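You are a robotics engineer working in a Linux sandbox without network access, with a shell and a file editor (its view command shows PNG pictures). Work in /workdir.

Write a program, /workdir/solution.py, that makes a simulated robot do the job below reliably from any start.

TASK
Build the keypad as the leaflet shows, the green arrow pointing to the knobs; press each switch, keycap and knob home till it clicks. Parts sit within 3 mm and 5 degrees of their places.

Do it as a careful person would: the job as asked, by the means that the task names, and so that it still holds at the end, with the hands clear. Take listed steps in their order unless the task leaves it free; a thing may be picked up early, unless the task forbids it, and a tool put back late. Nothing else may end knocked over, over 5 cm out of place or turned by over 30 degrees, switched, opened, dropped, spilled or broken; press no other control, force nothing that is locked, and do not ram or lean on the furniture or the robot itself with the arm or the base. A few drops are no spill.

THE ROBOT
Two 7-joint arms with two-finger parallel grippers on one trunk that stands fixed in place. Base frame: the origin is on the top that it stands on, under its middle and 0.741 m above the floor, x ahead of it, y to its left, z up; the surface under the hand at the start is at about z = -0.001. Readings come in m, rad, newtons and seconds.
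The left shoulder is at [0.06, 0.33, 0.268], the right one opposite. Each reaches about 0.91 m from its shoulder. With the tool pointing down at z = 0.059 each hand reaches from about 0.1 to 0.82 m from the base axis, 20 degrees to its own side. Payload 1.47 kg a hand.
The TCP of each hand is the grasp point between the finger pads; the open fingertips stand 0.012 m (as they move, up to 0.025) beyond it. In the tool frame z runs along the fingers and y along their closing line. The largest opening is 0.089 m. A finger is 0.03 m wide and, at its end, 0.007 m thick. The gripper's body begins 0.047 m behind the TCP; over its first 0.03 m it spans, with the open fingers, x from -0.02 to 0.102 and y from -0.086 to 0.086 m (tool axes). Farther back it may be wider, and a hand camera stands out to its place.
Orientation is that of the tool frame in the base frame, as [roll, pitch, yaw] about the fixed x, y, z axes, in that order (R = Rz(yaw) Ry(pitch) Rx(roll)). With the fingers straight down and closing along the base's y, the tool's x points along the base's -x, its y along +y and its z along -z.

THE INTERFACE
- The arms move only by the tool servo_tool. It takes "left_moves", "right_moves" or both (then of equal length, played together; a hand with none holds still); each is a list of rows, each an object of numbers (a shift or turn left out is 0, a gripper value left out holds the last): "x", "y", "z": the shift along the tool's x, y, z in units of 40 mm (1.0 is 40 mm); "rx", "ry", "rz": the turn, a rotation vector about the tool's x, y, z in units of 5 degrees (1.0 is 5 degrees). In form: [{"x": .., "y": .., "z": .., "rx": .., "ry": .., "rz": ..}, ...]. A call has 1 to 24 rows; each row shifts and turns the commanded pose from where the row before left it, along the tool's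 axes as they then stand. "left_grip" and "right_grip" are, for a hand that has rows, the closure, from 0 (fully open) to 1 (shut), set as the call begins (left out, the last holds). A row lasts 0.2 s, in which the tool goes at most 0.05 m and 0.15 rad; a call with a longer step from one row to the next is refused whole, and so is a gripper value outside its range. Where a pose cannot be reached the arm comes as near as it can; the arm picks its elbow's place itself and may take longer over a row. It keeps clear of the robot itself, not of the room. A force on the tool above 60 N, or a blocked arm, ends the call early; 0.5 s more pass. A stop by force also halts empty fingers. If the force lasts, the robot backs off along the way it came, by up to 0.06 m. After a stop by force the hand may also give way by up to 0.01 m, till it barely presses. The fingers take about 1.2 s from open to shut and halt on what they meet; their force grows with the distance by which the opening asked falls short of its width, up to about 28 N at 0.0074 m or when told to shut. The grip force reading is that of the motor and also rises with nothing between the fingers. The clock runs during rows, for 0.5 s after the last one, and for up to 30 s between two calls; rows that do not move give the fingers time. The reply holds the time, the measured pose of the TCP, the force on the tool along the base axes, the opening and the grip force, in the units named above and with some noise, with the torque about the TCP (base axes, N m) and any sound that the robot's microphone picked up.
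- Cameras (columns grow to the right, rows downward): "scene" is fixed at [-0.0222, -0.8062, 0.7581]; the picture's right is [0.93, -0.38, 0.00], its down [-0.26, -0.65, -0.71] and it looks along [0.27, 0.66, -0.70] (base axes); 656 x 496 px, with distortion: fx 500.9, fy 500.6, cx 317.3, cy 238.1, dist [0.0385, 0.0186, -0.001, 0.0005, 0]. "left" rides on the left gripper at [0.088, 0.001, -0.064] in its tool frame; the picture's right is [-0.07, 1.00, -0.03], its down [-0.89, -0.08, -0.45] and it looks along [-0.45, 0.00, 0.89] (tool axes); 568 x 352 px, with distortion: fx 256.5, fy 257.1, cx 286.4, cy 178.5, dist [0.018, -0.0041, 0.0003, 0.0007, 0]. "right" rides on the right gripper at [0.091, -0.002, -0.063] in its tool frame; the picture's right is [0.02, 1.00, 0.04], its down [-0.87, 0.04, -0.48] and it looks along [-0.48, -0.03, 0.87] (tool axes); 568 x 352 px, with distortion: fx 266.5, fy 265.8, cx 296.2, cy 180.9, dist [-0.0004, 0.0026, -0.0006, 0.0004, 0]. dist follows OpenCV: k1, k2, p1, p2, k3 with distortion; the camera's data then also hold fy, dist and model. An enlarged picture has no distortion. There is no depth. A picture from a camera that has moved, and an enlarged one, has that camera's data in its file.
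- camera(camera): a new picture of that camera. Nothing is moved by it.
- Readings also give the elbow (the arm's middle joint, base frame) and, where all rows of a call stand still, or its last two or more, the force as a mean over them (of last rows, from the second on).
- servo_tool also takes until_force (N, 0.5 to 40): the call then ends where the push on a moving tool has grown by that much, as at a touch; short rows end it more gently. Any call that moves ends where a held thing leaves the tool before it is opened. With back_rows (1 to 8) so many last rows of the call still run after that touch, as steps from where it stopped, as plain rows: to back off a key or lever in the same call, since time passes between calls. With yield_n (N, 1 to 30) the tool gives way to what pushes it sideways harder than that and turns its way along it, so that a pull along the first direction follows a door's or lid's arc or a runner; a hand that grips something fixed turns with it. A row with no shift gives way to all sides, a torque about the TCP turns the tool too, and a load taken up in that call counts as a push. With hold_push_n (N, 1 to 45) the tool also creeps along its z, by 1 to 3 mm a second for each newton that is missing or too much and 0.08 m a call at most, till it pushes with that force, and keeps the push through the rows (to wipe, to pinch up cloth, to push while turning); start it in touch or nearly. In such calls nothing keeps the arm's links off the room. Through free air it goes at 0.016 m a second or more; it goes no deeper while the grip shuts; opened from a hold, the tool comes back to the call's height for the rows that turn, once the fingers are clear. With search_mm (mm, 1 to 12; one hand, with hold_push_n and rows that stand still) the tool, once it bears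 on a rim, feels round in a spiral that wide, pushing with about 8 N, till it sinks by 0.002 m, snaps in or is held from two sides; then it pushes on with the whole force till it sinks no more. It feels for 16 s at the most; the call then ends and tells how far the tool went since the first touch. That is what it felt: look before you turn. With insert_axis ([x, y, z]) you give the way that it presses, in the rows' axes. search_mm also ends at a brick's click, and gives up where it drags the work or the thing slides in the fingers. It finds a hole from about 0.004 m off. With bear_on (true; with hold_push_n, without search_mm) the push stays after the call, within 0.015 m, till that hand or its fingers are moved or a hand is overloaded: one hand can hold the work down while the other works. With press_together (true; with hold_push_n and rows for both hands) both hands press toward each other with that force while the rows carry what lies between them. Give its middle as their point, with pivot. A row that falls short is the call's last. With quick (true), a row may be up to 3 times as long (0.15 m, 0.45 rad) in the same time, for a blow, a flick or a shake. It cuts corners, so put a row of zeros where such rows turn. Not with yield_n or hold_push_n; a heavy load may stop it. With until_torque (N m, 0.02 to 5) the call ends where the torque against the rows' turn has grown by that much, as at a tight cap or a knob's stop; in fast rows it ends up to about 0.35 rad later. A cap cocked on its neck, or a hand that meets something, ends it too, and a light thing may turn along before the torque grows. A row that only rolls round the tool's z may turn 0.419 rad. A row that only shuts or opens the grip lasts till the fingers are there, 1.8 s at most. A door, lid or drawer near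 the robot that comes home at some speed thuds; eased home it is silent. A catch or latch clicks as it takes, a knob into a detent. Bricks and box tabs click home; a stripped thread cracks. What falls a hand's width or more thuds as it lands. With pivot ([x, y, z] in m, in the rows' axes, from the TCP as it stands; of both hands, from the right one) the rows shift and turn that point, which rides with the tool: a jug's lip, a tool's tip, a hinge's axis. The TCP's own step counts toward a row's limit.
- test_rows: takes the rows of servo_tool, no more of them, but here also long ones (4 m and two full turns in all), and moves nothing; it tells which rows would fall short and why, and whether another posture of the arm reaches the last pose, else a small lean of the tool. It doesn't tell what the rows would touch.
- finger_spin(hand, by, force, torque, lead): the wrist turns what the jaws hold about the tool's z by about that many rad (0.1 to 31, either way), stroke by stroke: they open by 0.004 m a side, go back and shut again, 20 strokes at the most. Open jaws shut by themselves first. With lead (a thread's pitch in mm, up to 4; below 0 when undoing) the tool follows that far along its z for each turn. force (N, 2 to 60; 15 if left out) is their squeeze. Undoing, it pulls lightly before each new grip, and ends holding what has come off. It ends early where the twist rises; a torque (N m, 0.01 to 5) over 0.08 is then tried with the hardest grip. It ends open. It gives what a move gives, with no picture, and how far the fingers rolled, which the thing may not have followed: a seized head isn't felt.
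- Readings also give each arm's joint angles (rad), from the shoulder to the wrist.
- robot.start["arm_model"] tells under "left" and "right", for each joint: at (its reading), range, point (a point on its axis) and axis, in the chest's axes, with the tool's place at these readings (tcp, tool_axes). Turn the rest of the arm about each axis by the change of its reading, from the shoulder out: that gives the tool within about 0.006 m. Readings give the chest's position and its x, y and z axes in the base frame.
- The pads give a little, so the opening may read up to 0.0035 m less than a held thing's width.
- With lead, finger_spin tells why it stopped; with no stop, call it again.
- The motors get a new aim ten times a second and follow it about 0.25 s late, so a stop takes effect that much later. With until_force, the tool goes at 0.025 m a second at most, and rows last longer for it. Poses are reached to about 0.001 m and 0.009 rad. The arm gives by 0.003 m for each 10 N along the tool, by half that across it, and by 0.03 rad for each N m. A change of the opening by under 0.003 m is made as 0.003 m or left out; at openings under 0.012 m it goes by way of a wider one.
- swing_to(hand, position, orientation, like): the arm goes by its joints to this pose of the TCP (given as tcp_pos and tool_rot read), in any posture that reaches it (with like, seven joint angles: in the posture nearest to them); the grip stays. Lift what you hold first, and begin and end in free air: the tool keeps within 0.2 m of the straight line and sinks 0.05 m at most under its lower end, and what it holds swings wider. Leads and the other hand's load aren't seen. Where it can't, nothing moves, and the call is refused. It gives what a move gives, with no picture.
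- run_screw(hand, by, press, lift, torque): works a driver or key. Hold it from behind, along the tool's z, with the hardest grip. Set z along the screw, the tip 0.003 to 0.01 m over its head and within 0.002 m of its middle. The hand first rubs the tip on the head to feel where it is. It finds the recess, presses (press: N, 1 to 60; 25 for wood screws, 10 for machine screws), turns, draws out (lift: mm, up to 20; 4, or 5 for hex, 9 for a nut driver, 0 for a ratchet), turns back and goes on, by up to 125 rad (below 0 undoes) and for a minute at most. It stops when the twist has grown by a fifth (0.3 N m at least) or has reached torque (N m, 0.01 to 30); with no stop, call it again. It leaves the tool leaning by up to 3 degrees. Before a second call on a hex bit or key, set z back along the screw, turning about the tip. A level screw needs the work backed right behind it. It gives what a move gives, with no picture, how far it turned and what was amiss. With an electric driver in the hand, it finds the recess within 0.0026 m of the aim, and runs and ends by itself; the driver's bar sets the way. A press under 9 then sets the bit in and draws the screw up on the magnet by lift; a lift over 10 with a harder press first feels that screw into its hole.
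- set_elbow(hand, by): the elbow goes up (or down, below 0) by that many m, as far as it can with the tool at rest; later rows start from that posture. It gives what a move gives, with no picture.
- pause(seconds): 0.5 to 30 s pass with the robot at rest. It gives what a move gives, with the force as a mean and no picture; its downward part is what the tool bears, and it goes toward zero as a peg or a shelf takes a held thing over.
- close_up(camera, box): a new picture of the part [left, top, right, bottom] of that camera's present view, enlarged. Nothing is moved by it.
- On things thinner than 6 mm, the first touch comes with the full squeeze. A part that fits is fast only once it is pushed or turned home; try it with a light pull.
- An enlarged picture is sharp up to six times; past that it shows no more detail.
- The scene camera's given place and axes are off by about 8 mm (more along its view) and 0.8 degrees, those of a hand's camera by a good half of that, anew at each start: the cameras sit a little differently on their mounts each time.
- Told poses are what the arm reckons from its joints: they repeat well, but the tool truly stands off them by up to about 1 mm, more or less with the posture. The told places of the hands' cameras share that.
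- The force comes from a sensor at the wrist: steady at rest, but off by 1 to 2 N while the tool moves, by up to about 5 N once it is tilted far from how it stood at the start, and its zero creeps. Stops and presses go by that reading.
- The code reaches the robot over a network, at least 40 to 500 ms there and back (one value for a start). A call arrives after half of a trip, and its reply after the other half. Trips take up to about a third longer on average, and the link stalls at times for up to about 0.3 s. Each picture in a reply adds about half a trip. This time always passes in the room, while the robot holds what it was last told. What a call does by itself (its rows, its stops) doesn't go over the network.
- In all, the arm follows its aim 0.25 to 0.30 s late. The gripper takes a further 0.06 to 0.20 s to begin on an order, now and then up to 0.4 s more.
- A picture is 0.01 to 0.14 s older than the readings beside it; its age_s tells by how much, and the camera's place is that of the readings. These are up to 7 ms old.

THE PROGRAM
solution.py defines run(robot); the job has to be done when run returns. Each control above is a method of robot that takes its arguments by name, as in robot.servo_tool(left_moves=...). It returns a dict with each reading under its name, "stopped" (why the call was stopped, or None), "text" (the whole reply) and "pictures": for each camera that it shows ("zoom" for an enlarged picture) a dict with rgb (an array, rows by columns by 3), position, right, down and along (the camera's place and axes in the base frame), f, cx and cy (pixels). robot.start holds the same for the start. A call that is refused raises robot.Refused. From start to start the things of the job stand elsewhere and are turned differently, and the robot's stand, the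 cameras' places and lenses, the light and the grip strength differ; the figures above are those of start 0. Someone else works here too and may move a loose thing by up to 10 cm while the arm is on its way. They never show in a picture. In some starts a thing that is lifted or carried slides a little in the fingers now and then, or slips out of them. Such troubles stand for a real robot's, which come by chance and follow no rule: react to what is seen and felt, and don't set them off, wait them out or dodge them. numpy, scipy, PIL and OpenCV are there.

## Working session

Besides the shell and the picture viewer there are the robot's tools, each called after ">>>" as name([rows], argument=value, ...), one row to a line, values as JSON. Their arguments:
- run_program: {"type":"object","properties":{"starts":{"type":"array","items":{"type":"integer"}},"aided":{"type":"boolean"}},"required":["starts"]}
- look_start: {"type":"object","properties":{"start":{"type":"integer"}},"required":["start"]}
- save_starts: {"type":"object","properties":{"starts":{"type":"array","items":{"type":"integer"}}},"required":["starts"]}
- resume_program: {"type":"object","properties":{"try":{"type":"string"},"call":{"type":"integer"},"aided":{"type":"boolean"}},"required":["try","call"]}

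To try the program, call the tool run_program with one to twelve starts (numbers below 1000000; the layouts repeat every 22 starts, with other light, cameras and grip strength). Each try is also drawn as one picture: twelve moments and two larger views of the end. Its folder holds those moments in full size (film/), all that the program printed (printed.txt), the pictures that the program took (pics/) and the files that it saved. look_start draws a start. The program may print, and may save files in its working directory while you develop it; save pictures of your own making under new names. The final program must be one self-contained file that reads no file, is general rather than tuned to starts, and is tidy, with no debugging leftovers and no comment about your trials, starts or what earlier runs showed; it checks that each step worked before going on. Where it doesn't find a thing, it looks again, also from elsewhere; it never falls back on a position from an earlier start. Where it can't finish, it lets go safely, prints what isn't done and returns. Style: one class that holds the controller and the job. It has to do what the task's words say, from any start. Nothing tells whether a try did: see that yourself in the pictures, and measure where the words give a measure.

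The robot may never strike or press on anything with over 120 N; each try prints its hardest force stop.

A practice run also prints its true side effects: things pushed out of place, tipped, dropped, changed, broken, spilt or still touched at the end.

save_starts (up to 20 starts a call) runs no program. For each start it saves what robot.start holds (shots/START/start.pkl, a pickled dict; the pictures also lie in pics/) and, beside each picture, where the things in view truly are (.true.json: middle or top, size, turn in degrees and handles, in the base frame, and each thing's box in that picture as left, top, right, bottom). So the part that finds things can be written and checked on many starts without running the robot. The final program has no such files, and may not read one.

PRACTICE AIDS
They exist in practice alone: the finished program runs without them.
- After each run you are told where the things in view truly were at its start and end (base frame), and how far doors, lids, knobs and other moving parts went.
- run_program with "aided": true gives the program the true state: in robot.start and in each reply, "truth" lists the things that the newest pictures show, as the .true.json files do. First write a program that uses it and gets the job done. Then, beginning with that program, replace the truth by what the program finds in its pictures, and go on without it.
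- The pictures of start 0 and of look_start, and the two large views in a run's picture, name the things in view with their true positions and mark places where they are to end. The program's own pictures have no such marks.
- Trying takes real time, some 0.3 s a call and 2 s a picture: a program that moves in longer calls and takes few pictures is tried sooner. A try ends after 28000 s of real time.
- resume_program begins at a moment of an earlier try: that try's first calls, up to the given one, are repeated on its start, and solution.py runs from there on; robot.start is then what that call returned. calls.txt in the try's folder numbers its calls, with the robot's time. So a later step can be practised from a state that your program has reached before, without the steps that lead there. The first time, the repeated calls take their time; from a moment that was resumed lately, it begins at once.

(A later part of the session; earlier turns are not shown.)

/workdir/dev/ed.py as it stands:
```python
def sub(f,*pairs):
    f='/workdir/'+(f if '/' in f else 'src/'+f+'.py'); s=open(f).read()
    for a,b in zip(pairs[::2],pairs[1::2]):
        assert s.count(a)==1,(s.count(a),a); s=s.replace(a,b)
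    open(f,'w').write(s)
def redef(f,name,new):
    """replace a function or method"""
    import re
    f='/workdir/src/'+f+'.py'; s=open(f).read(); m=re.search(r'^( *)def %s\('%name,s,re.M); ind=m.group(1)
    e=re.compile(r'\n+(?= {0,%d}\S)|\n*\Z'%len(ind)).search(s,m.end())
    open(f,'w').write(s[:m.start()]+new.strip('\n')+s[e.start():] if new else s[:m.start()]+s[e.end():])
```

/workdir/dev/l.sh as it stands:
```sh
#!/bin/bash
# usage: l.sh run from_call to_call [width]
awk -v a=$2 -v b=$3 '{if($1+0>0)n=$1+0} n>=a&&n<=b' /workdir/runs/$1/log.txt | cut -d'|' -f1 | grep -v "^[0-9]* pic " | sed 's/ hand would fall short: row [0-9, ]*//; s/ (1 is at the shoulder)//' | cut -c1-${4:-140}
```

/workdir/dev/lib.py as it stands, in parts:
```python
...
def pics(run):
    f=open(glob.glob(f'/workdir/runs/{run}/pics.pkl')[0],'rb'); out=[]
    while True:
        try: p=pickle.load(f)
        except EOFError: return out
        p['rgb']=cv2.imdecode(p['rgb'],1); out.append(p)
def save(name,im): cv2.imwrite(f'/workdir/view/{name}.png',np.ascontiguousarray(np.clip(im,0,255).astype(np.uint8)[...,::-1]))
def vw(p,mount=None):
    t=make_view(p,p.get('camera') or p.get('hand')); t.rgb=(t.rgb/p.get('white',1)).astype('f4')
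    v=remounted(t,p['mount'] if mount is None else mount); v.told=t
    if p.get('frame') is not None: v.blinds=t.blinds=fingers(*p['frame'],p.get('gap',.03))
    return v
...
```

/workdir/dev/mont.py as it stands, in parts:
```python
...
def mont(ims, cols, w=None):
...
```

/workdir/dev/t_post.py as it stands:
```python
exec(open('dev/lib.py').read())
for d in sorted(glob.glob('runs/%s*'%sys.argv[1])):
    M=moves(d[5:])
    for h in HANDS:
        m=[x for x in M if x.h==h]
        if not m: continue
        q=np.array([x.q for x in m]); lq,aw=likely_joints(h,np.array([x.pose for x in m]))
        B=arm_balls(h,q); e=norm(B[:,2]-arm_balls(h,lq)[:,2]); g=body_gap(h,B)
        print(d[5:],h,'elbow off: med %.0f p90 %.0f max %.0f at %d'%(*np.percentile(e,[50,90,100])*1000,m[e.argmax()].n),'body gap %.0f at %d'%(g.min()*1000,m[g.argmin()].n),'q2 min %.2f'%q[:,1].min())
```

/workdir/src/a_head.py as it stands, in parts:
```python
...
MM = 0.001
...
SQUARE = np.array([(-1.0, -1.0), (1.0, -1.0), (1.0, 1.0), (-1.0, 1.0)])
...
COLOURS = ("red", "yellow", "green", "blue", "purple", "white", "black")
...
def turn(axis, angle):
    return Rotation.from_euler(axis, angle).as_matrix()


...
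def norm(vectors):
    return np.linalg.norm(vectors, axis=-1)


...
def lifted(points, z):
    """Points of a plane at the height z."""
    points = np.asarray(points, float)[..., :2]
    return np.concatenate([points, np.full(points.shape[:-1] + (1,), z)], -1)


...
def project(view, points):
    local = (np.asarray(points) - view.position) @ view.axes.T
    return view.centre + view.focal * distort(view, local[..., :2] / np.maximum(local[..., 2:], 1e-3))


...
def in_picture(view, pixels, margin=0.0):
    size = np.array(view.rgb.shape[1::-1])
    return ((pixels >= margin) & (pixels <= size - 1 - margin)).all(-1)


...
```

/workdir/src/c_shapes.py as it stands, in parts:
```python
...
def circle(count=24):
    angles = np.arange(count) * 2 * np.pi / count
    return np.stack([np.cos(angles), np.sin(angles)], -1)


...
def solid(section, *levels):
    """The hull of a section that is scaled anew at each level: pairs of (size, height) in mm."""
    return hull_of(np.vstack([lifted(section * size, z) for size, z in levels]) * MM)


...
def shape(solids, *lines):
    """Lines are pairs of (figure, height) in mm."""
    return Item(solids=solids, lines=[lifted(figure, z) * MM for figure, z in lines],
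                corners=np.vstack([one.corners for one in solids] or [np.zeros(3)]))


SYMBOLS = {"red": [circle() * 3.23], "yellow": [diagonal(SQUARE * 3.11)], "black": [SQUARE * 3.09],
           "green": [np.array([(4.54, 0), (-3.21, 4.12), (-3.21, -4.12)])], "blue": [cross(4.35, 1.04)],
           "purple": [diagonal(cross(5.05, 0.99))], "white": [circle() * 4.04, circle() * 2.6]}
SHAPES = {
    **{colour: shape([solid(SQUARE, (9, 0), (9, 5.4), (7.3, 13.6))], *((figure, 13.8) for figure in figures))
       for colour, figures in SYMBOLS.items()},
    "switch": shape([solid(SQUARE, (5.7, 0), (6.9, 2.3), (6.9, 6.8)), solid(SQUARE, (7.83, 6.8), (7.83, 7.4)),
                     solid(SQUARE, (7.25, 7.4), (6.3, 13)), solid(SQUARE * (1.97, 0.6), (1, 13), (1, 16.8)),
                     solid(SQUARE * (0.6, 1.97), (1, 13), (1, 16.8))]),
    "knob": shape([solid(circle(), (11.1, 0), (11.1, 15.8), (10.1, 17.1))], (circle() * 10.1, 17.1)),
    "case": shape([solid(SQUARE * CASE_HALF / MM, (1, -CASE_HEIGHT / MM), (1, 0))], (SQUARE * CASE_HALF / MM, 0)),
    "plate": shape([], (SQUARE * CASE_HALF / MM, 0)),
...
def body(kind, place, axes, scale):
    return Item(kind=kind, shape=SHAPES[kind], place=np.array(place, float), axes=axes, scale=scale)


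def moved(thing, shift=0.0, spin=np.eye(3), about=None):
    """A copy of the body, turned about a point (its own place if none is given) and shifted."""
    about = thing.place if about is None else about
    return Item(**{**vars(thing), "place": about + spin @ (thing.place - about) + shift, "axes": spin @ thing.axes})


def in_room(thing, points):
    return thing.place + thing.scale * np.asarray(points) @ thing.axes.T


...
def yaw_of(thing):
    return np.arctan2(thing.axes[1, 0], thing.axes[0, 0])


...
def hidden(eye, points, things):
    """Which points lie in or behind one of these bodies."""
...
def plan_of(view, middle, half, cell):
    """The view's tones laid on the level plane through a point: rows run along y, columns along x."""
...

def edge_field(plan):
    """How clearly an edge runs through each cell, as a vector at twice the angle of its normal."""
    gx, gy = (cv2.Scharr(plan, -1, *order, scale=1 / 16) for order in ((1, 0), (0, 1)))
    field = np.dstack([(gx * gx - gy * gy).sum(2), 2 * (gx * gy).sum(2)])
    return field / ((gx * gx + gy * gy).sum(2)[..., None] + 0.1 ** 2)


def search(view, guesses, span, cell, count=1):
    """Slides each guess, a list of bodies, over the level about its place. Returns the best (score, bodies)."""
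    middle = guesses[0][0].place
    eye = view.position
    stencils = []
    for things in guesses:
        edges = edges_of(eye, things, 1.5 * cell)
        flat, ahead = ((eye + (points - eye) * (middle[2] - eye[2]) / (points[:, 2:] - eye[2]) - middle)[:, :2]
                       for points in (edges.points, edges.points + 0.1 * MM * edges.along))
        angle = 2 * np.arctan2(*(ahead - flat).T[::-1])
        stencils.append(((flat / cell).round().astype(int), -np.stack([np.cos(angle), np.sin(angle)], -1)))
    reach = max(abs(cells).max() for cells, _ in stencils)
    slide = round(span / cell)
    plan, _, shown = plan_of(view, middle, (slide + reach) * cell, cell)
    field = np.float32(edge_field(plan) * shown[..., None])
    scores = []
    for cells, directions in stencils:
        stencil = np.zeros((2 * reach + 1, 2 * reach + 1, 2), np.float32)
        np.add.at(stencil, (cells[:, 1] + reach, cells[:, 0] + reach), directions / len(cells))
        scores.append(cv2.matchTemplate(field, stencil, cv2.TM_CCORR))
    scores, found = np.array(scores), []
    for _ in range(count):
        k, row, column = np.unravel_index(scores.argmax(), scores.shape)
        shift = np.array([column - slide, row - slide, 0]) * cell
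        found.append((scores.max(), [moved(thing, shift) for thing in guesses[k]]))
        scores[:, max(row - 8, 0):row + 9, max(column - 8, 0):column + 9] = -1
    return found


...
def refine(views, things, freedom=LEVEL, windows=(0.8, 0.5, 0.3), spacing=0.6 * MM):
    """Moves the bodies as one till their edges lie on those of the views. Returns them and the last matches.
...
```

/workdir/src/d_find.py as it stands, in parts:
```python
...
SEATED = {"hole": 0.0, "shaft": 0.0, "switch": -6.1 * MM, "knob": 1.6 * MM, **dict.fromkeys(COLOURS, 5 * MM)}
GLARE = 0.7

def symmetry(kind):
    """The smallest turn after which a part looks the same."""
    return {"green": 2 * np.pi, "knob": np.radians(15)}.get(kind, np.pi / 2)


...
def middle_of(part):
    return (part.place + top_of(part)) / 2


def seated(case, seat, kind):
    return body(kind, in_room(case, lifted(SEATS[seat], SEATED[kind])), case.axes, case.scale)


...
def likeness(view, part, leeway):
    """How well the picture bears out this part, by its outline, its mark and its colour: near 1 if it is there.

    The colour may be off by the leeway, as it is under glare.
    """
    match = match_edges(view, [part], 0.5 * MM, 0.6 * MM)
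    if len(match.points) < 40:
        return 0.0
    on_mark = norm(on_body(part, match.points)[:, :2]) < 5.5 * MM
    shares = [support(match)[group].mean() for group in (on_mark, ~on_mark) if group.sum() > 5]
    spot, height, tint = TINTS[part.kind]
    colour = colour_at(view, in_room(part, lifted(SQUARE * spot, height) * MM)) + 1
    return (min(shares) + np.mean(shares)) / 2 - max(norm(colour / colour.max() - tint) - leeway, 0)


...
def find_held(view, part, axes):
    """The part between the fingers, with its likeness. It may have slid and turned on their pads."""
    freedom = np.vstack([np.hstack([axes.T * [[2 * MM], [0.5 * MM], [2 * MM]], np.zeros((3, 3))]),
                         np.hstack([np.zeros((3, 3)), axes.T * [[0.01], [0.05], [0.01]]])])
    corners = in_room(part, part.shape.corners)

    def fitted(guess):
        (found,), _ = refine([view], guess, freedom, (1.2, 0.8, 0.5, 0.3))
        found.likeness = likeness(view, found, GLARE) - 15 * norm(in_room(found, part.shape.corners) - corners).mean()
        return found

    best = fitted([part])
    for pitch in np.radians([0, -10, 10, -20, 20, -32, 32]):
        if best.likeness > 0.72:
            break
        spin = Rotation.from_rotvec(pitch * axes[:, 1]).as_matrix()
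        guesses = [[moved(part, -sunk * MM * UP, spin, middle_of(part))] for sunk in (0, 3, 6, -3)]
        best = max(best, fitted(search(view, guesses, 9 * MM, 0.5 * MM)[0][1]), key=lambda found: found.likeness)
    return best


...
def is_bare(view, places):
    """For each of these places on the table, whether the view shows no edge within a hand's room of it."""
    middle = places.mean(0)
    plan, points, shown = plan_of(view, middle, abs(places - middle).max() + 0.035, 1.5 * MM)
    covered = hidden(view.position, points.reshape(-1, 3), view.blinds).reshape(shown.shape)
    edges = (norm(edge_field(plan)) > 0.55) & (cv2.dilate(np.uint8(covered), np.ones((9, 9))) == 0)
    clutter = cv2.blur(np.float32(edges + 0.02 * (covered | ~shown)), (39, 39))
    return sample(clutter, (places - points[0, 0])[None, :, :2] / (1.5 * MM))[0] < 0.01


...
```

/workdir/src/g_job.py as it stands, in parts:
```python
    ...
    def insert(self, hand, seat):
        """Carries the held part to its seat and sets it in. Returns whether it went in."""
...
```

```bash
cd /workdir; dev/l.sh 017_start66 255 275 200; dev/l.sh 017_start78 382 395 200; ls runs/017_start66
```

```text
255 ease_off/shift r t208 [98.4 -107.6 25.0 17.8 0.3] F 1.0 3.1 0.6 g12.8 
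  # push_home PRESS True r switch t0 -0.3 0.3 9.2 > -0.3 0.5 0.7 push3  > -0.4 0.1 -0.6
256 let_go/set_opening r t209 [97.8 -109.3 24.0 17.8 0.3] F -0.7 0.0 -0.3 g18.7 
257 let_go/rise r t210 [97.7 -109.6 71.7 17.8 0.3] F -0.6 0.1 -0.3 g18.7 
STEP 1 switch n 257 cpu 33
259 fetch/travel l t213 [469.8 214.0 70.5 -155.5 0.1] F -0.2 0.1 -0.3 g20.9 
  # find_part switch [470.5 213.7 -0.7] yaw 24.3 like 0.95
261 pick/feel l t216 [469.9 213.2 8.3 -156.0 -0.2] F -0.4 0.0 0.0 g20.9 
262 settle/shift l t217 [470.3 214.3 8.1 -155.9 -0.2] F -0.3 -0.1 -0.3 g20.9 
263 settle/shift l t218 [471.2 213.9 7.0 -155.9 -0.2] F -0.4 0.1 -0.1 g20.9 
264 pick/set_opening l t220 [470.4 214.3 7.1 -155.9 -0.2] F -0.4 0.1 -0.2 g13.1 
265 pick/rise l t221 [470.5 214.2 63.0 -156.0 0.0] F -0.6 0.1 -0.3 g0.0 stopped in row 4 (left hand): the held thing left the tool; the commanded pose is now the measured one 
SETBACK fit the left hand was stopped in row 4 (left hand): the held thing left the tool; the commanded pose is now the measured one
266 recover/rise l t222 [470.5 214.3 71.1 -156.0 0.0] F -0.3 0.1 -0.5 g0.0 
STEP 1 switch n 266 cpu 33
268 fetch/travel l t224 [425.6 136.4 71.6 -162.8 0.0] F -0.2 0.2 -0.4 g20.9 
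  # find_part switch [426.4 137.3 -0.7] yaw 17.3 like 0.95
270 pick/feel l t228 [427.1 136.8 7.7 -162.8 0.3] F -0.4 0.1 0.0 g20.9 
271 pick/set_opening l t229 [427.0 136.8 7.6 -162.8 0.3] F -0.3 0.0 0.0 g12.8 
272 pick/rise l t231 [426.8 137.3 71.4 -162.8 0.3] F -0.3 0.2 -0.3 g12.8 
274 travel/make_room r t233 [299.9 -330.2 169.4 -0.1 -0.2] F -0.6 -0.1 -0.1 g18.7 
  # find_part purple [123.3 -143.7 -8.1] yaw 4.5 like 0.94
383 pick/feel l t517 [122.9 -143.7 -4.9 -175.2 0.3] F -0.6 -0.8 -0.1 g24.3 
384 settle/shift l t518 [122.8 -143.9 -6.0 -175.2 0.3] F -0.6 -0.6 0.1 g24.3 
385 pick/set_opening l t520 [122.8 -143.9 -6.0 -175.2 0.3] F -0.7 -0.7 -0.1 g17.9 
386 pick/rise l t521 [122.9 -143.7 63.5 -175.3 0.1] F -0.6 -0.5 -0.1 g17.9 
388 insert/travel l t523 [165.0 -132.5 64.3 -142.7 0.4] F -0.8 -0.4 0.0 g0.0 stopped in row 6 (left hand): the held thing left the tool; the commanded pose is now the measured one 
SETBACK travel the left hand was stopped in row 6 (left hand): the held thing left the tool; the commanded pose is now the measured one
STEP 4 purple n 388 cpu 33
SEEK {'purple': 1}
390 survey/travel l t527 [217.8 98.5 191.4 160.0 0.1] F -0.5 -0.9 -0.5 g0.0 
calls.txt
film
film.png
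log.txt
pics
pics.pkl
printed.txt
solution.py
state_1070.pkl
state_1196.pkl
state_237.pkl
state_257.pkl
state_266.pkl
state_291.pkl
state_311.pkl
state_334.pkl
state_369.pkl
state_393.pkl
state_510.pkl
state_619.pkl
state_750.pkl
state_815.pkl
state_938.pkl
```

```bash
cd /workdir && cat > dev/t_drop.py <<'E'
exec(open('dev/lib.py').read())
for run,n0,name in (('017_start66',265,'switch'),('017_start78',388,'purple')):
    P=pics(run); seen=set()
    for p in P:
        if p['n']>n0-8:
            for t in p['truth'] or []:
                if name in t['name']:
                    k=(t['name'],tuple(t['centre']))
                    if k not in seen: seen.add(k); print(run,p['n'],t)
E
python dev/t_drop.py; cat dev/mont.py
```

```text
017_start66 260 {'name': 'key switch', 'centre': [0.289, -0.05, 0.008], 'size': [0.015, 0.015, 0.016], 'yaw': 49.0, 'tilt': 0, 'foot_top_z': [-0.001, 0.016]}
017_start66 260 {'name': 'key switch', 'centre': [0.422, 0.284, 0.008], 'size': [0.015, 0.015, 0.016], 'yaw': -129.0, 'tilt': 0, 'foot_top_z': [-0.001, 0.016]}
017_start66 260 {'name': 'key switch', 'centre': [0.427, 0.137, 0.008], 'size': [0.015, 0.015, 0.016], 'yaw': -163.0, 'tilt': 0, 'foot_top_z': [-0.001, 0.016]}
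017_start66 260 {'name': 'key switch', 'centre': [0.098, -0.107, 0.025], 'size': [0.015, 0.015, 0.016], 'yaw': 18.0, 'tilt': 0, 'foot_top_z': [0.017, 0.033]}
017_start66 260 {'name': 'key switch', 'centre': [0.416, -0.049, 0.008], 'size': [0.015, 0.015, 0.016], 'yaw': 111.0, 'tilt': 0, 'foot_top_z': [-0.001, 0.016]}
017_start66 260 {'name': 'key switch', 'centre': [0.471, 0.214, 0.008], 'size': [0.015, 0.015, 0.016], 'yaw': 114.0, 'tilt': 0, 'foot_top_z': [-0.001, 0.016]}
017_start66 269 {'name': 'key switch', 'centre': [0.459, 0.247, 0.006], 'size': [0.015, 0.015, 0.016], 'yaw': -88.0, 'tilt': 103, 'foot_top_z': [-0.003, 0.015]}
017_start66 277 {'name': 'key switch', 'centre': [0.105, -0.131, 0.07], 'size': [0.015, 0.015, 0.016], 'yaw': -73.0, 'tilt': 0, 'foot_top_z': [0.062, 0.078]}
017_start66 278 {'name': 'key switch', 'centre': [0.175, 0.046, 0.008], 'size': [0.015, 0.015, 0.016], 'yaw': 46.0, 'tilt': 0, 'foot_top_z': [-0.001, 0.016]}
017_start66 280 {'name': 'key switch', 'centre': [0.107, -0.132, 0.033], 'size': [0.015, 0.015, 0.016], 'yaw': -72.0, 'tilt': 0, 'foot_top_z': [0.025, 0.041]}
017_start66 294 {'name': 'key switch', 'centre': [0.106, -0.131, 0.025], 'size': [0.015, 0.015, 0.016], 'yaw': -72.0, 'tilt': 0, 'foot_top_z': [0.017, 0.033]}
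017_start66 300 {'name': 'key switch', 'centre': [0.113, -0.155, 0.07], 'size': [0.015, 0.015, 0.016], 'yaw': 17.0, 'tilt': 1, 'foot_top_z': [0.062, 0.078]}
017_start66 303 {'name': 'key switch', 'centre': [0.114, -0.155, 0.034], 'size': [0.015, 0.015, 0.016], 'yaw': 17.0, 'tilt': 1, 'foot_top_z': [0.026, 0.042]}
017_start66 322 {'name': 'key switch', 'centre': [0.053, -0.109, 0.072], 'size': [0.015, 0.015, 0.016], 'yaw': 107.0, 'tilt': 0, 'foot_top_z': [0.064, 0.08]}
017_start66 323 {'name': 'key switch', 'centre': [0.114, -0.154, 0.025], 'size': [0.015, 0.015, 0.016], 'yaw': 18.0, 'tilt': 0, 'foot_top_z': [0.017, 0.033]}
017_start66 325 {'name': 'key switch', 'centre': [0.054, -0.109, 0.033], 'size': [0.015, 0.015, 0.016], 'yaw': 108.0, 'tilt': 0, 'foot_top_z': [0.025, 0.041]}
017_start66 337 {'name': 'key switch', 'centre': [0.054, -0.109, 0.025], 'size': [0.015, 0.015, 0.016], 'yaw': 108.0, 'tilt': 0, 'foot_top_z': [0.017, 0.033]}
017_start66 337 {'name': 'key switch', 'centre': [0.107, -0.131, 0.025], 'size': [0.015, 0.015, 0.016], 'yaw': -72.0, 'tilt': 0, 'foot_top_z': [0.017, 0.033]}
017_start66 337 {'name': 'key switch', 'centre': [0.1, -0.108, 0.025], 'size': [0.015, 0.015, 0.016], 'yaw': 18.0, 'tilt': 0, 'foot_top_z': [0.017, 0.033]}
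017_start66 345 {'name': 'key switch', 'centre': [0.061, -0.133, 0.067], 'size': [0.015, 0.015, 0.016], 'yaw': -162.0, 'tilt': 0, 'foot_top_z': [0.059, 0.075]}
017_start66 346 {'name': 'key switch', 'centre': [0.115, -0.155, 0.025], 'size': [0.015, 0.015, 0.016], 'yaw': 17.0, 'tilt': 0, 'foot_top_z': [0.017, 0.033]}
017_start66 348 {'name': 'key switch', 'centre': [0.062, -0.134, 0.033], 'size': [0.015, 0.015, 0.016], 'yaw': -162.0, 'tilt': 8, 'foot_top_z': [0.024, 0.042]}
017_start66 349 {'name': 'key switch', 'centre': [0.062, -0.134, 0.034], 'size': [0.015, 0.015, 0.016], 'yaw': -162.0, 'tilt': 8, 'foot_top_z': [0.024, 0.043]}
017_start66 362 {'name': 'key switch', 'centre': [0.062, -0.133, 0.026], 'size': [0.015, 0.015, 0.016], 'yaw': -163.0, 'tilt': 0, 'foot_top_z': [0.018, 0.034]}
017_start66 372 {'name': 'key switch', 'centre': [0.062, -0.133, 0.025], 'size': [0.015, 0.015, 0.016], 'yaw': -162.0, 'tilt': 0, 'foot_top_z': [0.017, 0.033]}
017_start66 380 {'name': 'key switch', 'centre': [0.069, -0.155, 0.071], 'size': [0.015, 0.015, 0.016], 'yaw': 107.0, 'tilt': 1, 'foot_top_z': [0.062, 0.079]}
017_start66 383 {'name': 'key switch', 'centre': [0.07, -0.157, 0.033], 'size': [0.015, 0.015, 0.016], 'yaw': 107.0, 'tilt': 1, 'foot_top_z': [0.025, 0.041]}
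017_start66 396 {'name': 'key switch', 'centre': [0.069, -0.156, 0.025], 'size': [0.015, 0.015, 0.016], 'yaw': 107.0, 'tilt': 0, 'foot_top_z': [0.017, 0.033]}
017_start78 382 {'name': 'purple keycap', 'centre': [0.123, -0.144, -0.001], 'size': [0.018, 0.018, 0.014], 'yaw': -176.0, 'tilt': 0, 'foot_top_z': [-0.008, 0.006]}
017_start78 391 {'name': 'purple keycap', 'centre': [0.086, -0.152, 0.0], 'size': [0.018, 0.018, 0.014], 'yaw': -2.0, 'tilt': 101, 'foot_top_z': [-0.01, 0.01]}
import cv2, numpy as np, sys
def mont(ims, cols, w=None):
    if w: ims=[cv2.resize(i,(w,int(i.shape[0]*w/i.shape[1])),interpolation=cv2.INTER_AREA) for i in ims]
    H=max(i.shape[0] for i in ims); W=max(i.shape[1] for i in ims)
    rows=(len(ims)+cols-1)//cols
    out=np.zeros((rows*H,cols*W,3),np.uint8)
    for k,i in enumerate(ims):
        if i.ndim==2: i=np.dstack([i]*3)
        r,c=divmod(k,cols); out[r*H:r*H+i.shape[0],c*W:c*W+i.shape[1]]=i
    return out
if __name__=='__main__':
    out,cols,w=sys.argv[1],int(sys.argv[2]),int(sys.argv[3])
    ims=[]
    for f in sys.argv[4:]:
        i=cv2.imread(f)
        if w: i=cv2.resize(i,(w,int(i.shape[0]*w/i.shape[1])),interpolation=cv2.INTER_AREA)
        cv2.putText(i,f[-28:],(2,12),0,0.4,(0,255,255),1); ims.append(i)
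    cv2.imwrite(out,mont(ims,cols))
```

```bash
cd /workdir && python dev/t_post.py 017; cat > dev/t_drop.py <<'E'
exec(open('dev/lib.py').read())
ims=[]
for run,n0,c in (('017_start66',265,(0.459, 0.247, 0.006)),('017_start78',388,(0.086, -0.152, 0.0))):
    P=pics(run); c=np.array(c); got=[]
    for p in P:
        if p['n']>n0:
            v=vw(p); u=project(v,c); d=v.focal[0]/norm(c-v.position)/1000
            if in_picture(v,u,40) and (c-v.position)@v.axes[2]>0 and not hidden(v.position,c[None],v.blinds)[0]: got.append((d,p['n'],v,u))
    print(run,[(round(g[0],1),g[1]) for g in got])
    for d,n,v,u in sorted(got,key=lambda g:-g[0])[:10]:
        s=int(d*36); im=cv2.resize(cv2.getRectSubPix(np.clip(v.rgb*1.2,0,255).astype('u1'),(s,s),tuple(map(float,u))),(220,220),interpolation=cv2.INTER_CUBIC); cv2.putText(im,str(n),(3,14),0,.45,(255,255,0),1); ims.append(im)
save('drop',mont(ims,5))
E
python dev/t_drop.py
```

```text
017_start66 left elbow off: med 36 p90 257 max 446 at 904 body gap -24 at 128 q2 min -1.76
017_start66 right elbow off: med 124 p90 272 max 443 at 590 body gap -12 at 1157 q2 min -1.74
017_start67 left elbow off: med 44 p90 90 max 221 at 23 body gap 13 at 17 q2 min -1.01
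017_start67 right elbow off: med 130 p90 142 max 311 at 393 body gap 26 at 272 q2 min -0.81
017_start75 left elbow off: med 20 p90 70 max 311 at 96 body gap 19 at 596 q2 min -1.33
017_start75 right elbow off: med 18 p90 66 max 146 at 54 body gap 39 at 354 q2 min -1.14
017_start78 left elbow off: med 106 p90 345 max 453 at 1111 body gap -60 at 439 q2 min -1.77
017_start78 right elbow off: med 29 p90 236 max 436 at 870 body gap 23 at 1229 q2 min -1.70
017_start84 left elbow off: med 55 p90 212 max 492 at 261 body gap -19 at 40 q2 min -1.72
017_start84 right elbow off: med 13 p90 53 max 197 at 434 body gap 1 at 423 q2 min -0.97
017_start66 [(np.float64(0.9), 416), (np.float64(4.5), 417), (np.float64(0.7), 434), (np.float64(4.0), 435), (np.float64(0.8), 457), (np.float64(4.7), 459), (np.float64(0.7), 483), (np.float64(3.9), 484), (np.float64(0.5), 494), (np.float64(0.8), 509), (np.float64(0.5), 513), (np.float64(0.7), 547), (np.float64(4.2), 548), (np.float64(0.8), 560), (np.float64(4.6), 561), (np.float64(0.9), 597), (np.float64(4.7), 599), (np.float64(0.6), 613), (np.float64(3.9), 614), (np.float64(0.8), 656), (np.float64(4.7), 658), (np.float64(0.8), 676), (np.float64(4.2), 677), (np.float64(0.7), 705), (np.float64(3.9), 706), (np.float64(0.8), 748), (np.float64(3.3), 754), (np.float64(0.7), 773), (np.float64(4.2), 774), (np.float64(0.9), 799), (np.float64(4.6), 801), (np.float64(0.9), 837), (np.float64(4.7), 839), (np.float64(0.6), 861), (np.float64(3.8), 862), (np.float64(0.9), 880), (np.float64(0.9), 918), (np.float64(4.6), 919), (np.float64(0.8), 937), (np.float64(4.6), 938), (np.float64(0.7), 955), (np.float64(4.1), 959), (np.float64(0.8), 1008), (np.float64(4.9), 1010), (np.float64(0.6), 1026), (np.float64(3.4), 1027), (np.float64(0.9), 1088), (np.float64(4.4), 1089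), (np.float64(0.8), 1112), (np.float64(4.6), 1115), (np.float64(0.8), 1151), (np.float64(4.8), 1152), (np.float64(0.7), 1186), (np.float64(0.7), 1218), (np.float64(4.1), 1226), (np.float64(0.7), 1234), (np.float64(3.9), 1236), (np.float64(0.8), 1249), (np.float64(0.9), 1267), (np.float64(4.7), 1268), (np.float64(0.4), 1303), (np.float64(0.8), 1320), (np.float64(4.5), 1321)]
017_start78 [(np.float64(0.9), 440), (np.float64(4.4), 441), (np.float64(0.7), 469), (np.float64(4.2), 470), (np.float64(0.8), 495), (np.float64(0.5), 508), (np.float64(0.8), 532), (np.float64(4.8), 533), (np.float64(0.8), 566), (np.float64(4.6), 567), (np.float64(0.6), 622), (np.float64(3.8), 623), (np.float64(0.7), 626), (np.float64(3.9), 627), (np.float64(0.7), 643), (np.float64(4.3), 644), (np.float64(0.5), 684), (np.float64(0.6), 706), (np.float64(3.7), 708), (np.float64(0.8), 718), (np.float64(0.5), 745), (np.float64(0.9), 749), (np.float64(0.6), 757), (np.float64(3.8), 758), (np.float64(0.5), 763), (np.float64(0.9), 788), (np.float64(4.6), 789), (np.float64(0.6), 826), (np.float64(3.7), 827), (np.float64(0.8), 847), (np.float64(0.6), 908), (np.float64(3.5), 909), (np.float64(0.8), 924), (np.float64(4.5), 925), (np.float64(0.7), 944), (np.float64(3.9), 945), (np.float64(0.5), 970), (np.float64(0.7), 996), (np.float64(0.5), 1007), (np.float64(0.7), 1028), (np.float64(4.3), 1029), (np.float64(0.6), 1058), (np.float64(3.8), 1059), (np.float64(0.5), 1064), (np.float64(0.7), 1091), (np.float64(1.0), 1104), (np.float64(0.7), 1123), (np.float64(3.9), 1124), (np.float64(0.7), 1165), (np.float64(4.1), 1166), (np.float64(0.8), 1190), (np.float64(0.8), 1230)]
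```

View /workdir/view/drop.png

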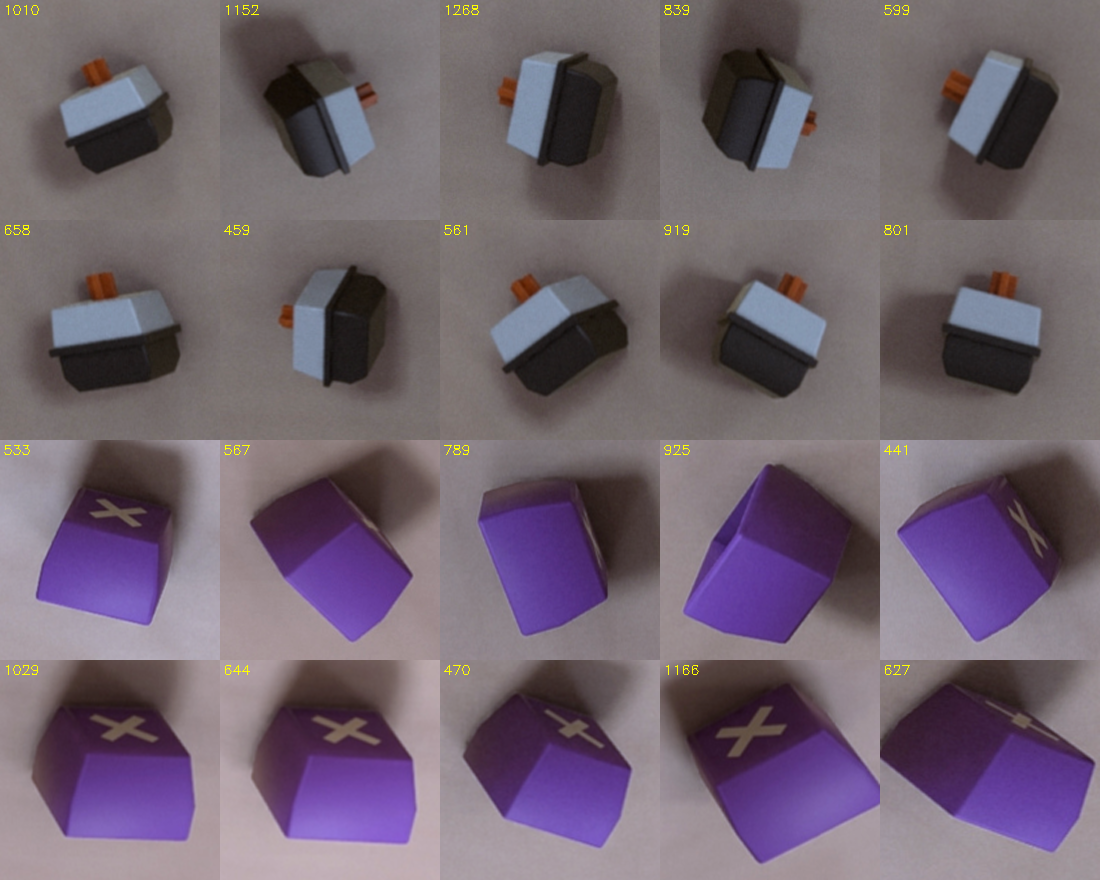

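```bash
cd /workdir && ls runs/017_start66/film; python - <<'E'
import cv2,glob,sys
sys.path.insert(0,'dev'); from mont import mont
f=sorted(glob.glob('runs/017_start66/film/*'))
cv2.imwrite('view/a.png',mont([cv2.imread(f[k]) for k in (0,2)]+[cv2.imread('start0/pics/000_scene.png'),cv2.imread(f[-1])],2,600))
E
grep -n "^[0-9]* test" runs/017_start66/log.txt | sed 's/row [0-9, ]*//' | awk -F'fall short' '{print substr($1,length($1)-22) substr($2,1,70)}' | sed 's/[0-9.]\+/N/g' | sort | uniq -c | sort -rn | head; dev/l.sh 017_start66 0 135 130 | grep -v "fit_case\|test " | head -70
```

```text
00_0s.png
01_37s.png
02_85s.png
03_120s.png
04_189s.png
05_265s.png
06_416s.png
07_579s.png
08_714s.png
09_838s.png
10_1041s.png
11_1159s.png
     58 travel left hand would : (row N: the arm would meet the other arm; short by N m and N
     14 travel left hand would : (row N: the arm would meet the other arm; short by N m and N 
      1 ravel right hand would : (row N: the arm would meet the robot's body; short by N m and N
4 survey/travel l t8 [256.1 15.9 194.8 157.6 -0.1] F 0.0 0.0 -0.1 g0.0 
7 survey/travel l t14 [313.3 -81.7 195.4 -91.2 -0.3] F -0.2 0.1 0.2 g0.0 
8 survey/travel l t17 [362.0 -164.2 194.8 4.4 0.1] F -0.1 0.2 -0.2 g0.0 
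11 survey/travel l t22 [339.7 252.9 193.9 -43.9 -0.2] F 0.0 -0.1 0.0 g0.0 
14 survey/travel r t30 [403.2 -552.7 195.5 -54.9 -0.2] F 0.1 0.0 0.1 g0.0 
17 survey/travel l t37 [269.9 -27.7 196.0 100.7 -0.4] F -0.2 0.2 0.0 g0.0 
CAL left
20 sight_case/travel l t44 [200.3 -41.9 149.3 -69.1 -0.4] F -0.1 0.3 0.0 g0.0 
21 sight_case/travel l t49 [129.4 -145.4 68.8 123.4 0.2] F -0.1 0.2 0.2 g0.0 
24 travel/make_room r t52 [349.8 -252.5 163.3 -54.9 0.0] F -0.1 -0.4 0.4 g0.0 
  # travel FAILED left 83.3 -181.4 135.0 -176.6 0.0
29 travel/make_room r t54 [360.2 -329.9 165.1 -70.2 0.0] F -0.3 -0.1 0.2 g0.0 
  # travel FAILED left 116.7 -159.4 135.0 -116.6 0.0
34 travel/make_room r t56 [360.3 -329.5 165.1 -70.1 0.1] F -0.4 -0.1 0.3 g0.0 
36 sight_case/travel l t59 [201.0 -120.3 82.9 -142.2 0.8] F -0.1 0.0 0.0 g0.0 
37 sight_case/travel l t62 [114.5 -118.2 134.9 -56.7 0.2] F -0.3 -0.1 0.0 g0.0 
40 travel/make_room r t64 [291.0 -268.3 165.4 -55.1 0.0] F -0.5 -0.2 -0.1 g0.0 
  # travel FAILED left 55.5 -176.7 70.0 3.4 0.0
45 travel/make_room r t66 [350.0 -251.6 165.4 -54.8 0.0] F -0.4 -0.1 0.3 g0.0 
  # travel FAILED left 105.4 -179.7 70.0 63.4 0.0
SETBACK calibrate the left hand can't get round the case
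CAL left
50 travel/make_room r t68 [349.7 -252.9 165.1 -54.8 0.0] F -0.5 0.1 0.0 g0.0 
  # travel FAILED left 69.9 -162.0 70.0 64.0 0.0
55 travel/make_room r t69 [349.7 -252.8 165.1 -54.8 0.0] F -0.5 -0.1 0.2 g0.0 
  # travel FAILED left 53.1 -137.1 70.0 4.0 0.0
60 sight_case/travel l t72 [99.8 -87.9 69.3 -56.2 -0.2] F -0.2 -0.2 -0.2 g0.0 
63 travel/make_room r t74 [349.9 -251.9 164.1 -55.3 -0.1] F -0.4 -0.5 0.3 g0.0 
  # travel FAILED left 83.5 -136.0 135.0 -116.0 0.0
68 travel/make_room r t75 [349.8 -252.3 165.1 -54.8 0.0] F -0.2 0.0 0.2 g0.0 
70 sight_case/travel l t80 [83.2 -135.6 135.2 -175.8 -0.1] F 0.0 0.1 -0.4 g0.0 
73 travel/make_room r t82 [360.3 -330.6 165.3 -70.1 0.0] F -0.4 -0.3 0.0 g0.0 
75 sight_case/travel l t84 [134.4 -144.0 70.3 124.1 0.2] F -0.2 0.2 -0.1 g0.0 
  # fit_mount [2.3 -0.1 0.1 3.8 1.4 2.7] plate [93.1 -157.3 23.0] yaw -71.8 s 0.9427 dis 0.08 n 3
78 travel/make_room r t87 [300.1 -329.9 165.4 -70.1 0.0] F -0.4 -0.3 -0.3 g0.0 
  # travel FAILED left 101.9 -184.2 23.0 153.2 0.0
83 travel/make_room r t88 [300.1 -329.9 165.3 -70.1 0.0] F -0.5 -0.3 -0.2 g0.0 
  # travel FAILED left 93.1 -157.3 23.0 153.2 0.0
88 travel/make_room r t90 [300.0 -329.8 164.1 -70.0 0.1] F 0.1 -0.6 -0.3 g0.0 
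  # travel FAILED left 101.9 -184.2 23.0 -161.8 0.0
93 travel/make_room r t92 [299.9 -330.6 165.6 -70.1 0.0] F -0.3 -0.1 0.0 g0.0 
  # travel FAILED left 93.1 -157.3 23.0 63.2 0.0
98 travel/make_room r t93 [299.9 -329.6 165.2 -70.0 -0.3] F -0.3 -0.4 -0.1 g0.0 
  # travel FAILED left 93.1 -157.3 23.0 -161.8 0.0
103 travel/make_room r t95 [299.8 -330.6 164.0 -69.6 0.0] F -0.3 -0.5 -0.1 g0.0 
  # travel FAILED left 101.9 -184.2 23.0 18.2 0.0
108 travel/make_room r t96 [300.2 -329.5 165.1 -70.0 0.4] F -0.8 -0.5 0.1 g0.0 
  # travel FAILED left 93.1 -157.3 23.0 18.2 0.0
113 travel/make_room r t98 [299.6 -330.7 165.1 -70.0 -0.2] F -0.4 -0.4 0.2 g0.0 
  # travel FAILED left 101.9 -184.2 23.0 -26.8 0.0
SETBACK calibrate the left hand did not touch the plate
CAL left
118 sight_case/travel l t100 [130.8 -143.5 69.9 123.6 -0.1] F -0.1 0.0 -0.3 g0.0 
121 travel/make_room r t102 [300.4 -329.6 165.0 -70.0 0.0] F -0.7 -0.1 0.4 g0.0 
  # travel FAILED left 80.7 -141.8 135.0 -176.3 0.0
126 travel/make_room r t104 [350.2 -251.9 165.1 -55.3 -0.2] F -0.5 -0.2 -0.3 g0.0 
128 sight_case/travel l t108 [44.8 -123.6 134.5 -116.5 -0.3] F -0.2 0.0 -0.2 g0.0 
131 sight_case/travel l t112 [101.9 -90.1 69.4 -56.2 -0.3] F -0.2 0.1 -0.3 g0.0 
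134 travel/make_room r t114 [292.0 -268.5 165.2 -55.1 0.2] F -0.6 -0.1 0.0 g0.0 
```

View /workdir/view/a.png

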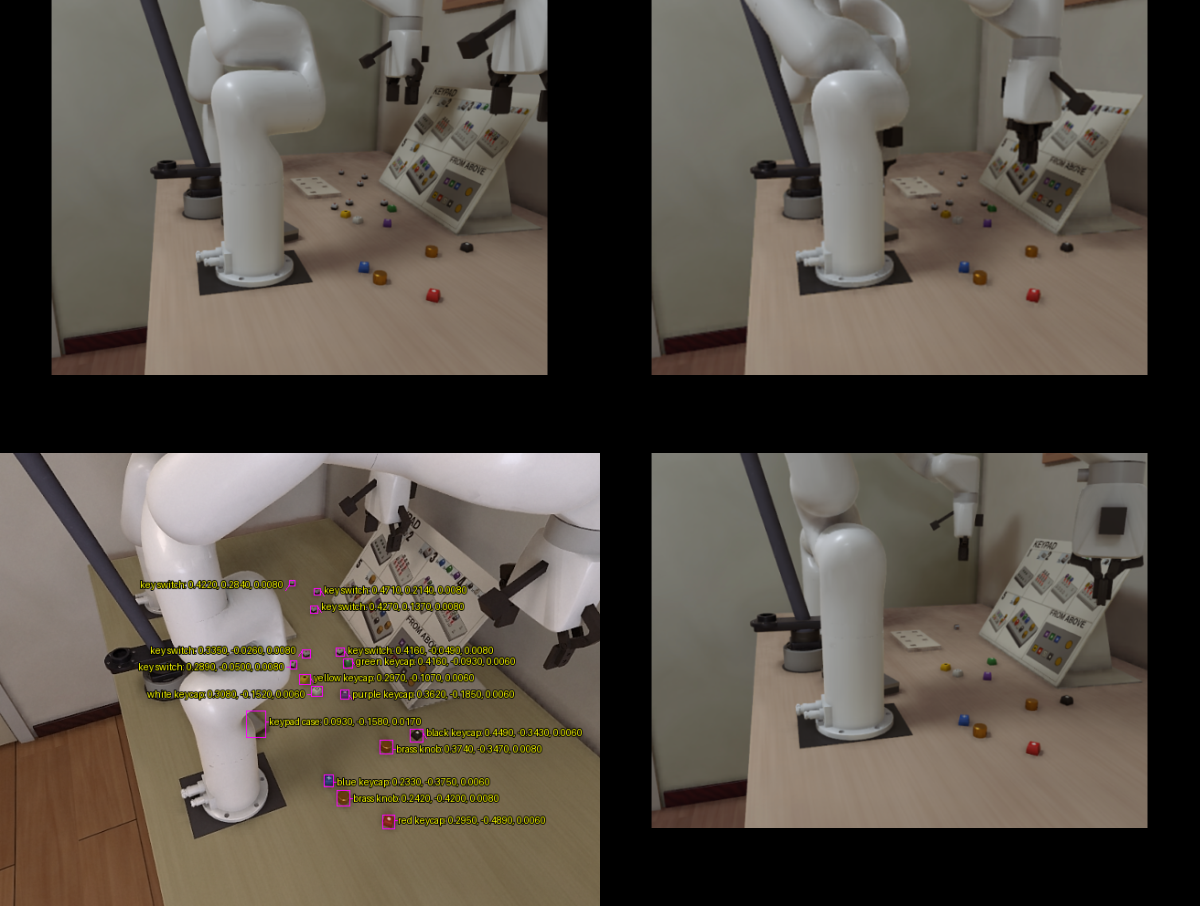

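```bash
cd /workdir && cp -r src old/src2 && cat > /tmp/e1.py <<'E'
exec(open('/workdir/dev/ed.py').read())
# ---- shapes
sub('c_shapes','''    "switch": shape([solid(SQUARE, (5.7, 0)''','''    "fallen cap": shape([CAP], (SQUARE * 9, 0)),
    "fallen knob": shape([KNOB], (circle() * 11.1, 0), (circle() * 3.2, 0), (circle() * 10.1, 17.1)),
    "switch": shape([solid(SQUARE, (5.7, 0)''',
'''shape([solid(SQUARE, (9, 0), (9, 5.4), (7.3, 13.6))], *((figure, 13.8) for figure in figures))
       for colour, figures in SYMBOLS.items()},''','''shape([CAP], *((figure, 13.8) for figure in figures)) for colour, figures in SYMBOLS.items()},''',
'''shape([solid(circle(), (11.1, 0), (11.1, 15.8), (10.1, 17.1))], (circle() * 10.1, 17.1)),
    "case"''','''shape([KNOB], (circle() * 10.1, 17.1)),
    "case"''',
'SHAPES = {','''CAP = solid(SQUARE, (9, 0), (9, 5.4), (7.3, 13.6))
KNOB = solid(circle(), (11.1, 0), (11.1, 15.8), (10.1, 17.1))
SHAPES = {''',
'axes=axes, scale=scale)','axes=axes, scale=scale, tip=0)',
'np.arctan2(thing.axes[1, 0], thing.axes[0, 0])','np.arctan2(-thing.axes[0, 1], thing.axes[1, 1])',
'''def edge_field(plan):''','''def covered_cells(view, points):
    """Which cells of a plan lie behind one of the view's blinds."""
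    return np.uint8(hidden(view.position, points.reshape(-1, 3), view.blinds).reshape(points.shape[:2]))


def edge_field(plan):''',
'''    plan, _, shown = plan_of(view, middle, (slide + reach) * cell, cell)
''','''    plan, points, shown = plan_of(view, middle, (slide + reach) * cell, cell)
    if masked:
        shown &= cv2.dilate(covered_cells(view, points), np.ones((3, 3))) == 0
''','cell, count=1):','cell, count=1, masked=False):')
# ---- finding
sub('d_find','GLARE = 0.7','''# By how many degrees a part that has fallen over may lie tipped.
TIPS = {"switch": (103, 78, 139), "knob": (90, 180), **dict.fromkeys(COLOURS, (101, 180))}
GLARE = 0.7''',
'''def seated(case''','''def foot_of(part):
    """The point under a part's middle on the level on which it rests."""
    return lifted(middle_of(part), in_room(part, part.shape.corners)[:, 2].min())


def resting(kind, foot, yaw, tip, scale):
    """A part that stands on a spot, or lies there tipped by so many degrees toward its yaw."""
    part = body(kind, foot, turn("z", yaw) @ turn("y", np.radians(tip)), scale)
    part.tip = tip
    if tip and kind != "switch":
        part.shape = SHAPES["fallen knob" if kind == "knob" else "fallen cap"]
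    return moved(part, foot - foot_of(part))


def seated(case''',
'''    covered = hidden(view.position, points.reshape(-1, 3), view.blinds).reshape(shown.shape)
    edges = (norm(edge_field(plan)) > 0.55) & (cv2.dilate(np.uint8(covered), np.ones((9, 9))) == 0)''',
'''    covered = covered_cells(view, points)
    edges = (norm(edge_field(plan)) > 0.55) & (cv2.dilate(covered, np.ones((9, 9))) == 0)''',
'''    return (min(shares) + np.mean(shares)) / 2 - max(norm(colour / colour.max() - tint) - leeway, 0)''',
'''    off_colour = 0.0 if part.tip and part.kind == "switch" else norm(colour / colour.max() - tint)
    return (min(shares) + np.mean(shares)) / 2 - max(off_colour - leeway, 0)''')
redef('d_find','find_part','''
def likeliest(things):
    return max(things, key=lambda thing: thing.likeness)


def find_part(view, kind, foot, scale, span, leeway=0.3, tip=0):
    """The best match for a part of this kind that rests near a spot, with its likeness."""
    yaws = np.arange(0, (2 * np.pi if tip % 180 else symmetry(kind)) - 0.01, np.pi / 24)
    part = search(view, [[resting(kind, foot, yaw, tip, scale)] for yaw in yaws], span, 0.6 * MM, masked=True)[0][1][0]
    found = [refine([view], [moved(part, spin=turn("z", flip), about=middle_of(part))], windows=(1.2, 0.8, 0.5, 0.3))[0][0]
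             for flip in ((0, np.pi) if tip % 180 else (0,))]
    for part in found:
        part.likeness = likeness(view, part, leeway)
    return likeliest(found)


def identify(view, kinds, foot, scale, span, leeway=0.3):
    """The best match near a spot for a part of one of these kinds, standing or lying."""
    standing = sorted((find_part(view, kind, foot, scale, span, leeway) for kind in kinds), key=lambda part: -part.likeness)
    return likeliest(standing + [find_part(view, part.kind, foot, scale, span, leeway, tip)
                                 for part in standing[:2] for tip in TIPS[part.kind]])
''')
sub('d_find','best = max(best, fitted(search(view, guesses, 9 * MM, 0.5 * MM)[0][1]), key=lambda found: found.likeness)','best = likeliest([best, fitted(search(view, guesses, 9 * MM, 0.5 * MM)[0][1])])')
E
python /tmp/e1.py && cat > dev/t_drop.py <<'E'
exec(open('dev/lib.py').read())
for run,n0,c,kind in (('017_start66',265,(0.459, 0.247, 0.006),'switch'),('017_start78',388,(0.086, -0.152, 0.0),'purple')):
    P=pics(run); c=np.array(c); got=[]
    for p in P:
        if p['n']>n0:
            v=vw(p); u=project(v,c); d=v.focal[0]/norm(c-v.position)/1000
            if d>3 and in_picture(v,u,40) and (c-v.position)@v.axes[2]>0 and not hidden(v.position,c[None],v.blinds)[0]:
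                t0=time.time(); F=[find_part(v,kind,lifted(c+.003,p['table']),p['scale'],.014,tip=t) for t in (0,*TIPS[kind])]; b=likeliest(F)
                fl=refine([v],[moved(b,spin=turn('z',np.pi),about=middle_of(b))],windows=(1.2,.8,.5,.3))[0][0]
                got.append('%d: tip %d %s yaw %.0f %s flip %.2f %.1fs'%(p['n'],b.tip,(foot_of(b)[:2]*1000).round(1),np.degrees(yaw_of(b)),np.round([f.likeness for f in F],2),likeness(v,fl,.3),time.time()-t0))
    print('\n'.join(got[::2]))
E
python dev/t_drop.py
```

```text
417: tip 103 [458.7 247.4] yaw -88 [-0.2   0.79  0.23  0.38] flip 0.32 0.5s
459: tip 103 [457.5 247. ] yaw -90 [-0.07  0.68  0.37  0.42] flip 0.29 0.5s
548: tip 103 [458.1 246.8] yaw -89 [-0.26  0.68  0.25  0.32] flip 0.37 0.5s
599: tip 103 [458.1 247.1] yaw -88 [-0.09  0.87  0.53  0.49] flip 0.35 0.5s
658: tip 103 [458.3 246.8] yaw -88 [-0.05  0.8   0.23  0.31] flip 0.33 0.5s
706: tip 103 [457.7 246.9] yaw -88 [-0.36  0.67  0.26  0.4 ] flip 0.32 0.5s
774: tip 103 [458.  247.8] yaw -89 [-0.2   0.81  0.49  0.71] flip 0.40 0.5s
839: tip 103 [458.5 247.7] yaw -87 [-0.13  0.86  0.37  0.48] flip 0.25 0.5s
919: tip 103 [458.8 246.9] yaw -89 [-0.26  0.7   0.46  0.44] flip 0.39 0.5s
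959: tip 103 [457.7 247.6] yaw -90 [-0.14  0.54  0.38  0.3 ] flip 0.26 0.5s
1027: tip 103 [458.4 248. ] yaw -89 [-0.04  0.66  0.36  0.44] flip 0.30 0.5s
1115: tip 103 [458.3 246.9] yaw -90 [-0.13  0.64  0.49  0.37] flip 0.38 0.5s
1226: tip 103 [458.3 247. ] yaw -89 [-0.11  0.75  0.34  0.37] flip 0.28 0.5s
1268: tip 103 [458.2 247.3] yaw -89 [-0.03  0.77  0.56  0.41] flip 0.24 0.5s
441: tip 101 [  85.6 -152.1] yaw -1 [0.19 0.85 0.61] flip 0.42 0.3s
533: tip 101 [  85.9 -152.1] yaw -2 [0.23 0.88 0.62] flip 0.55 0.3s
623: tip 101 [  86.4 -153. ] yaw -2 [0.23 0.81 0.35] flip 0.30 0.4s
644: tip 101 [  86.2 -152.9] yaw -1 [0.16 0.81 0.35] flip 0.28 0.3s
758: tip 101 [  86.1 -152.9] yaw -3 [0.11 0.8  0.25] flip 0.29 0.3s
827: tip 101 [  86.2 -153.1] yaw -2 [0.16 0.76 0.28] flip 0.06 0.3s
925: tip 101 [  87.  -152.9] yaw -2 [0.21 0.76 0.37] flip 0.22 0.2s
1029: tip 101 [  86.5 -152.7] yaw -1 [0.13 0.83 0.35] flip 0.26 0.3s
1124: tip 101 [  86.9 -153.2] yaw -2 [0.3  0.89 0.56] flip 0.46 0.3s
```

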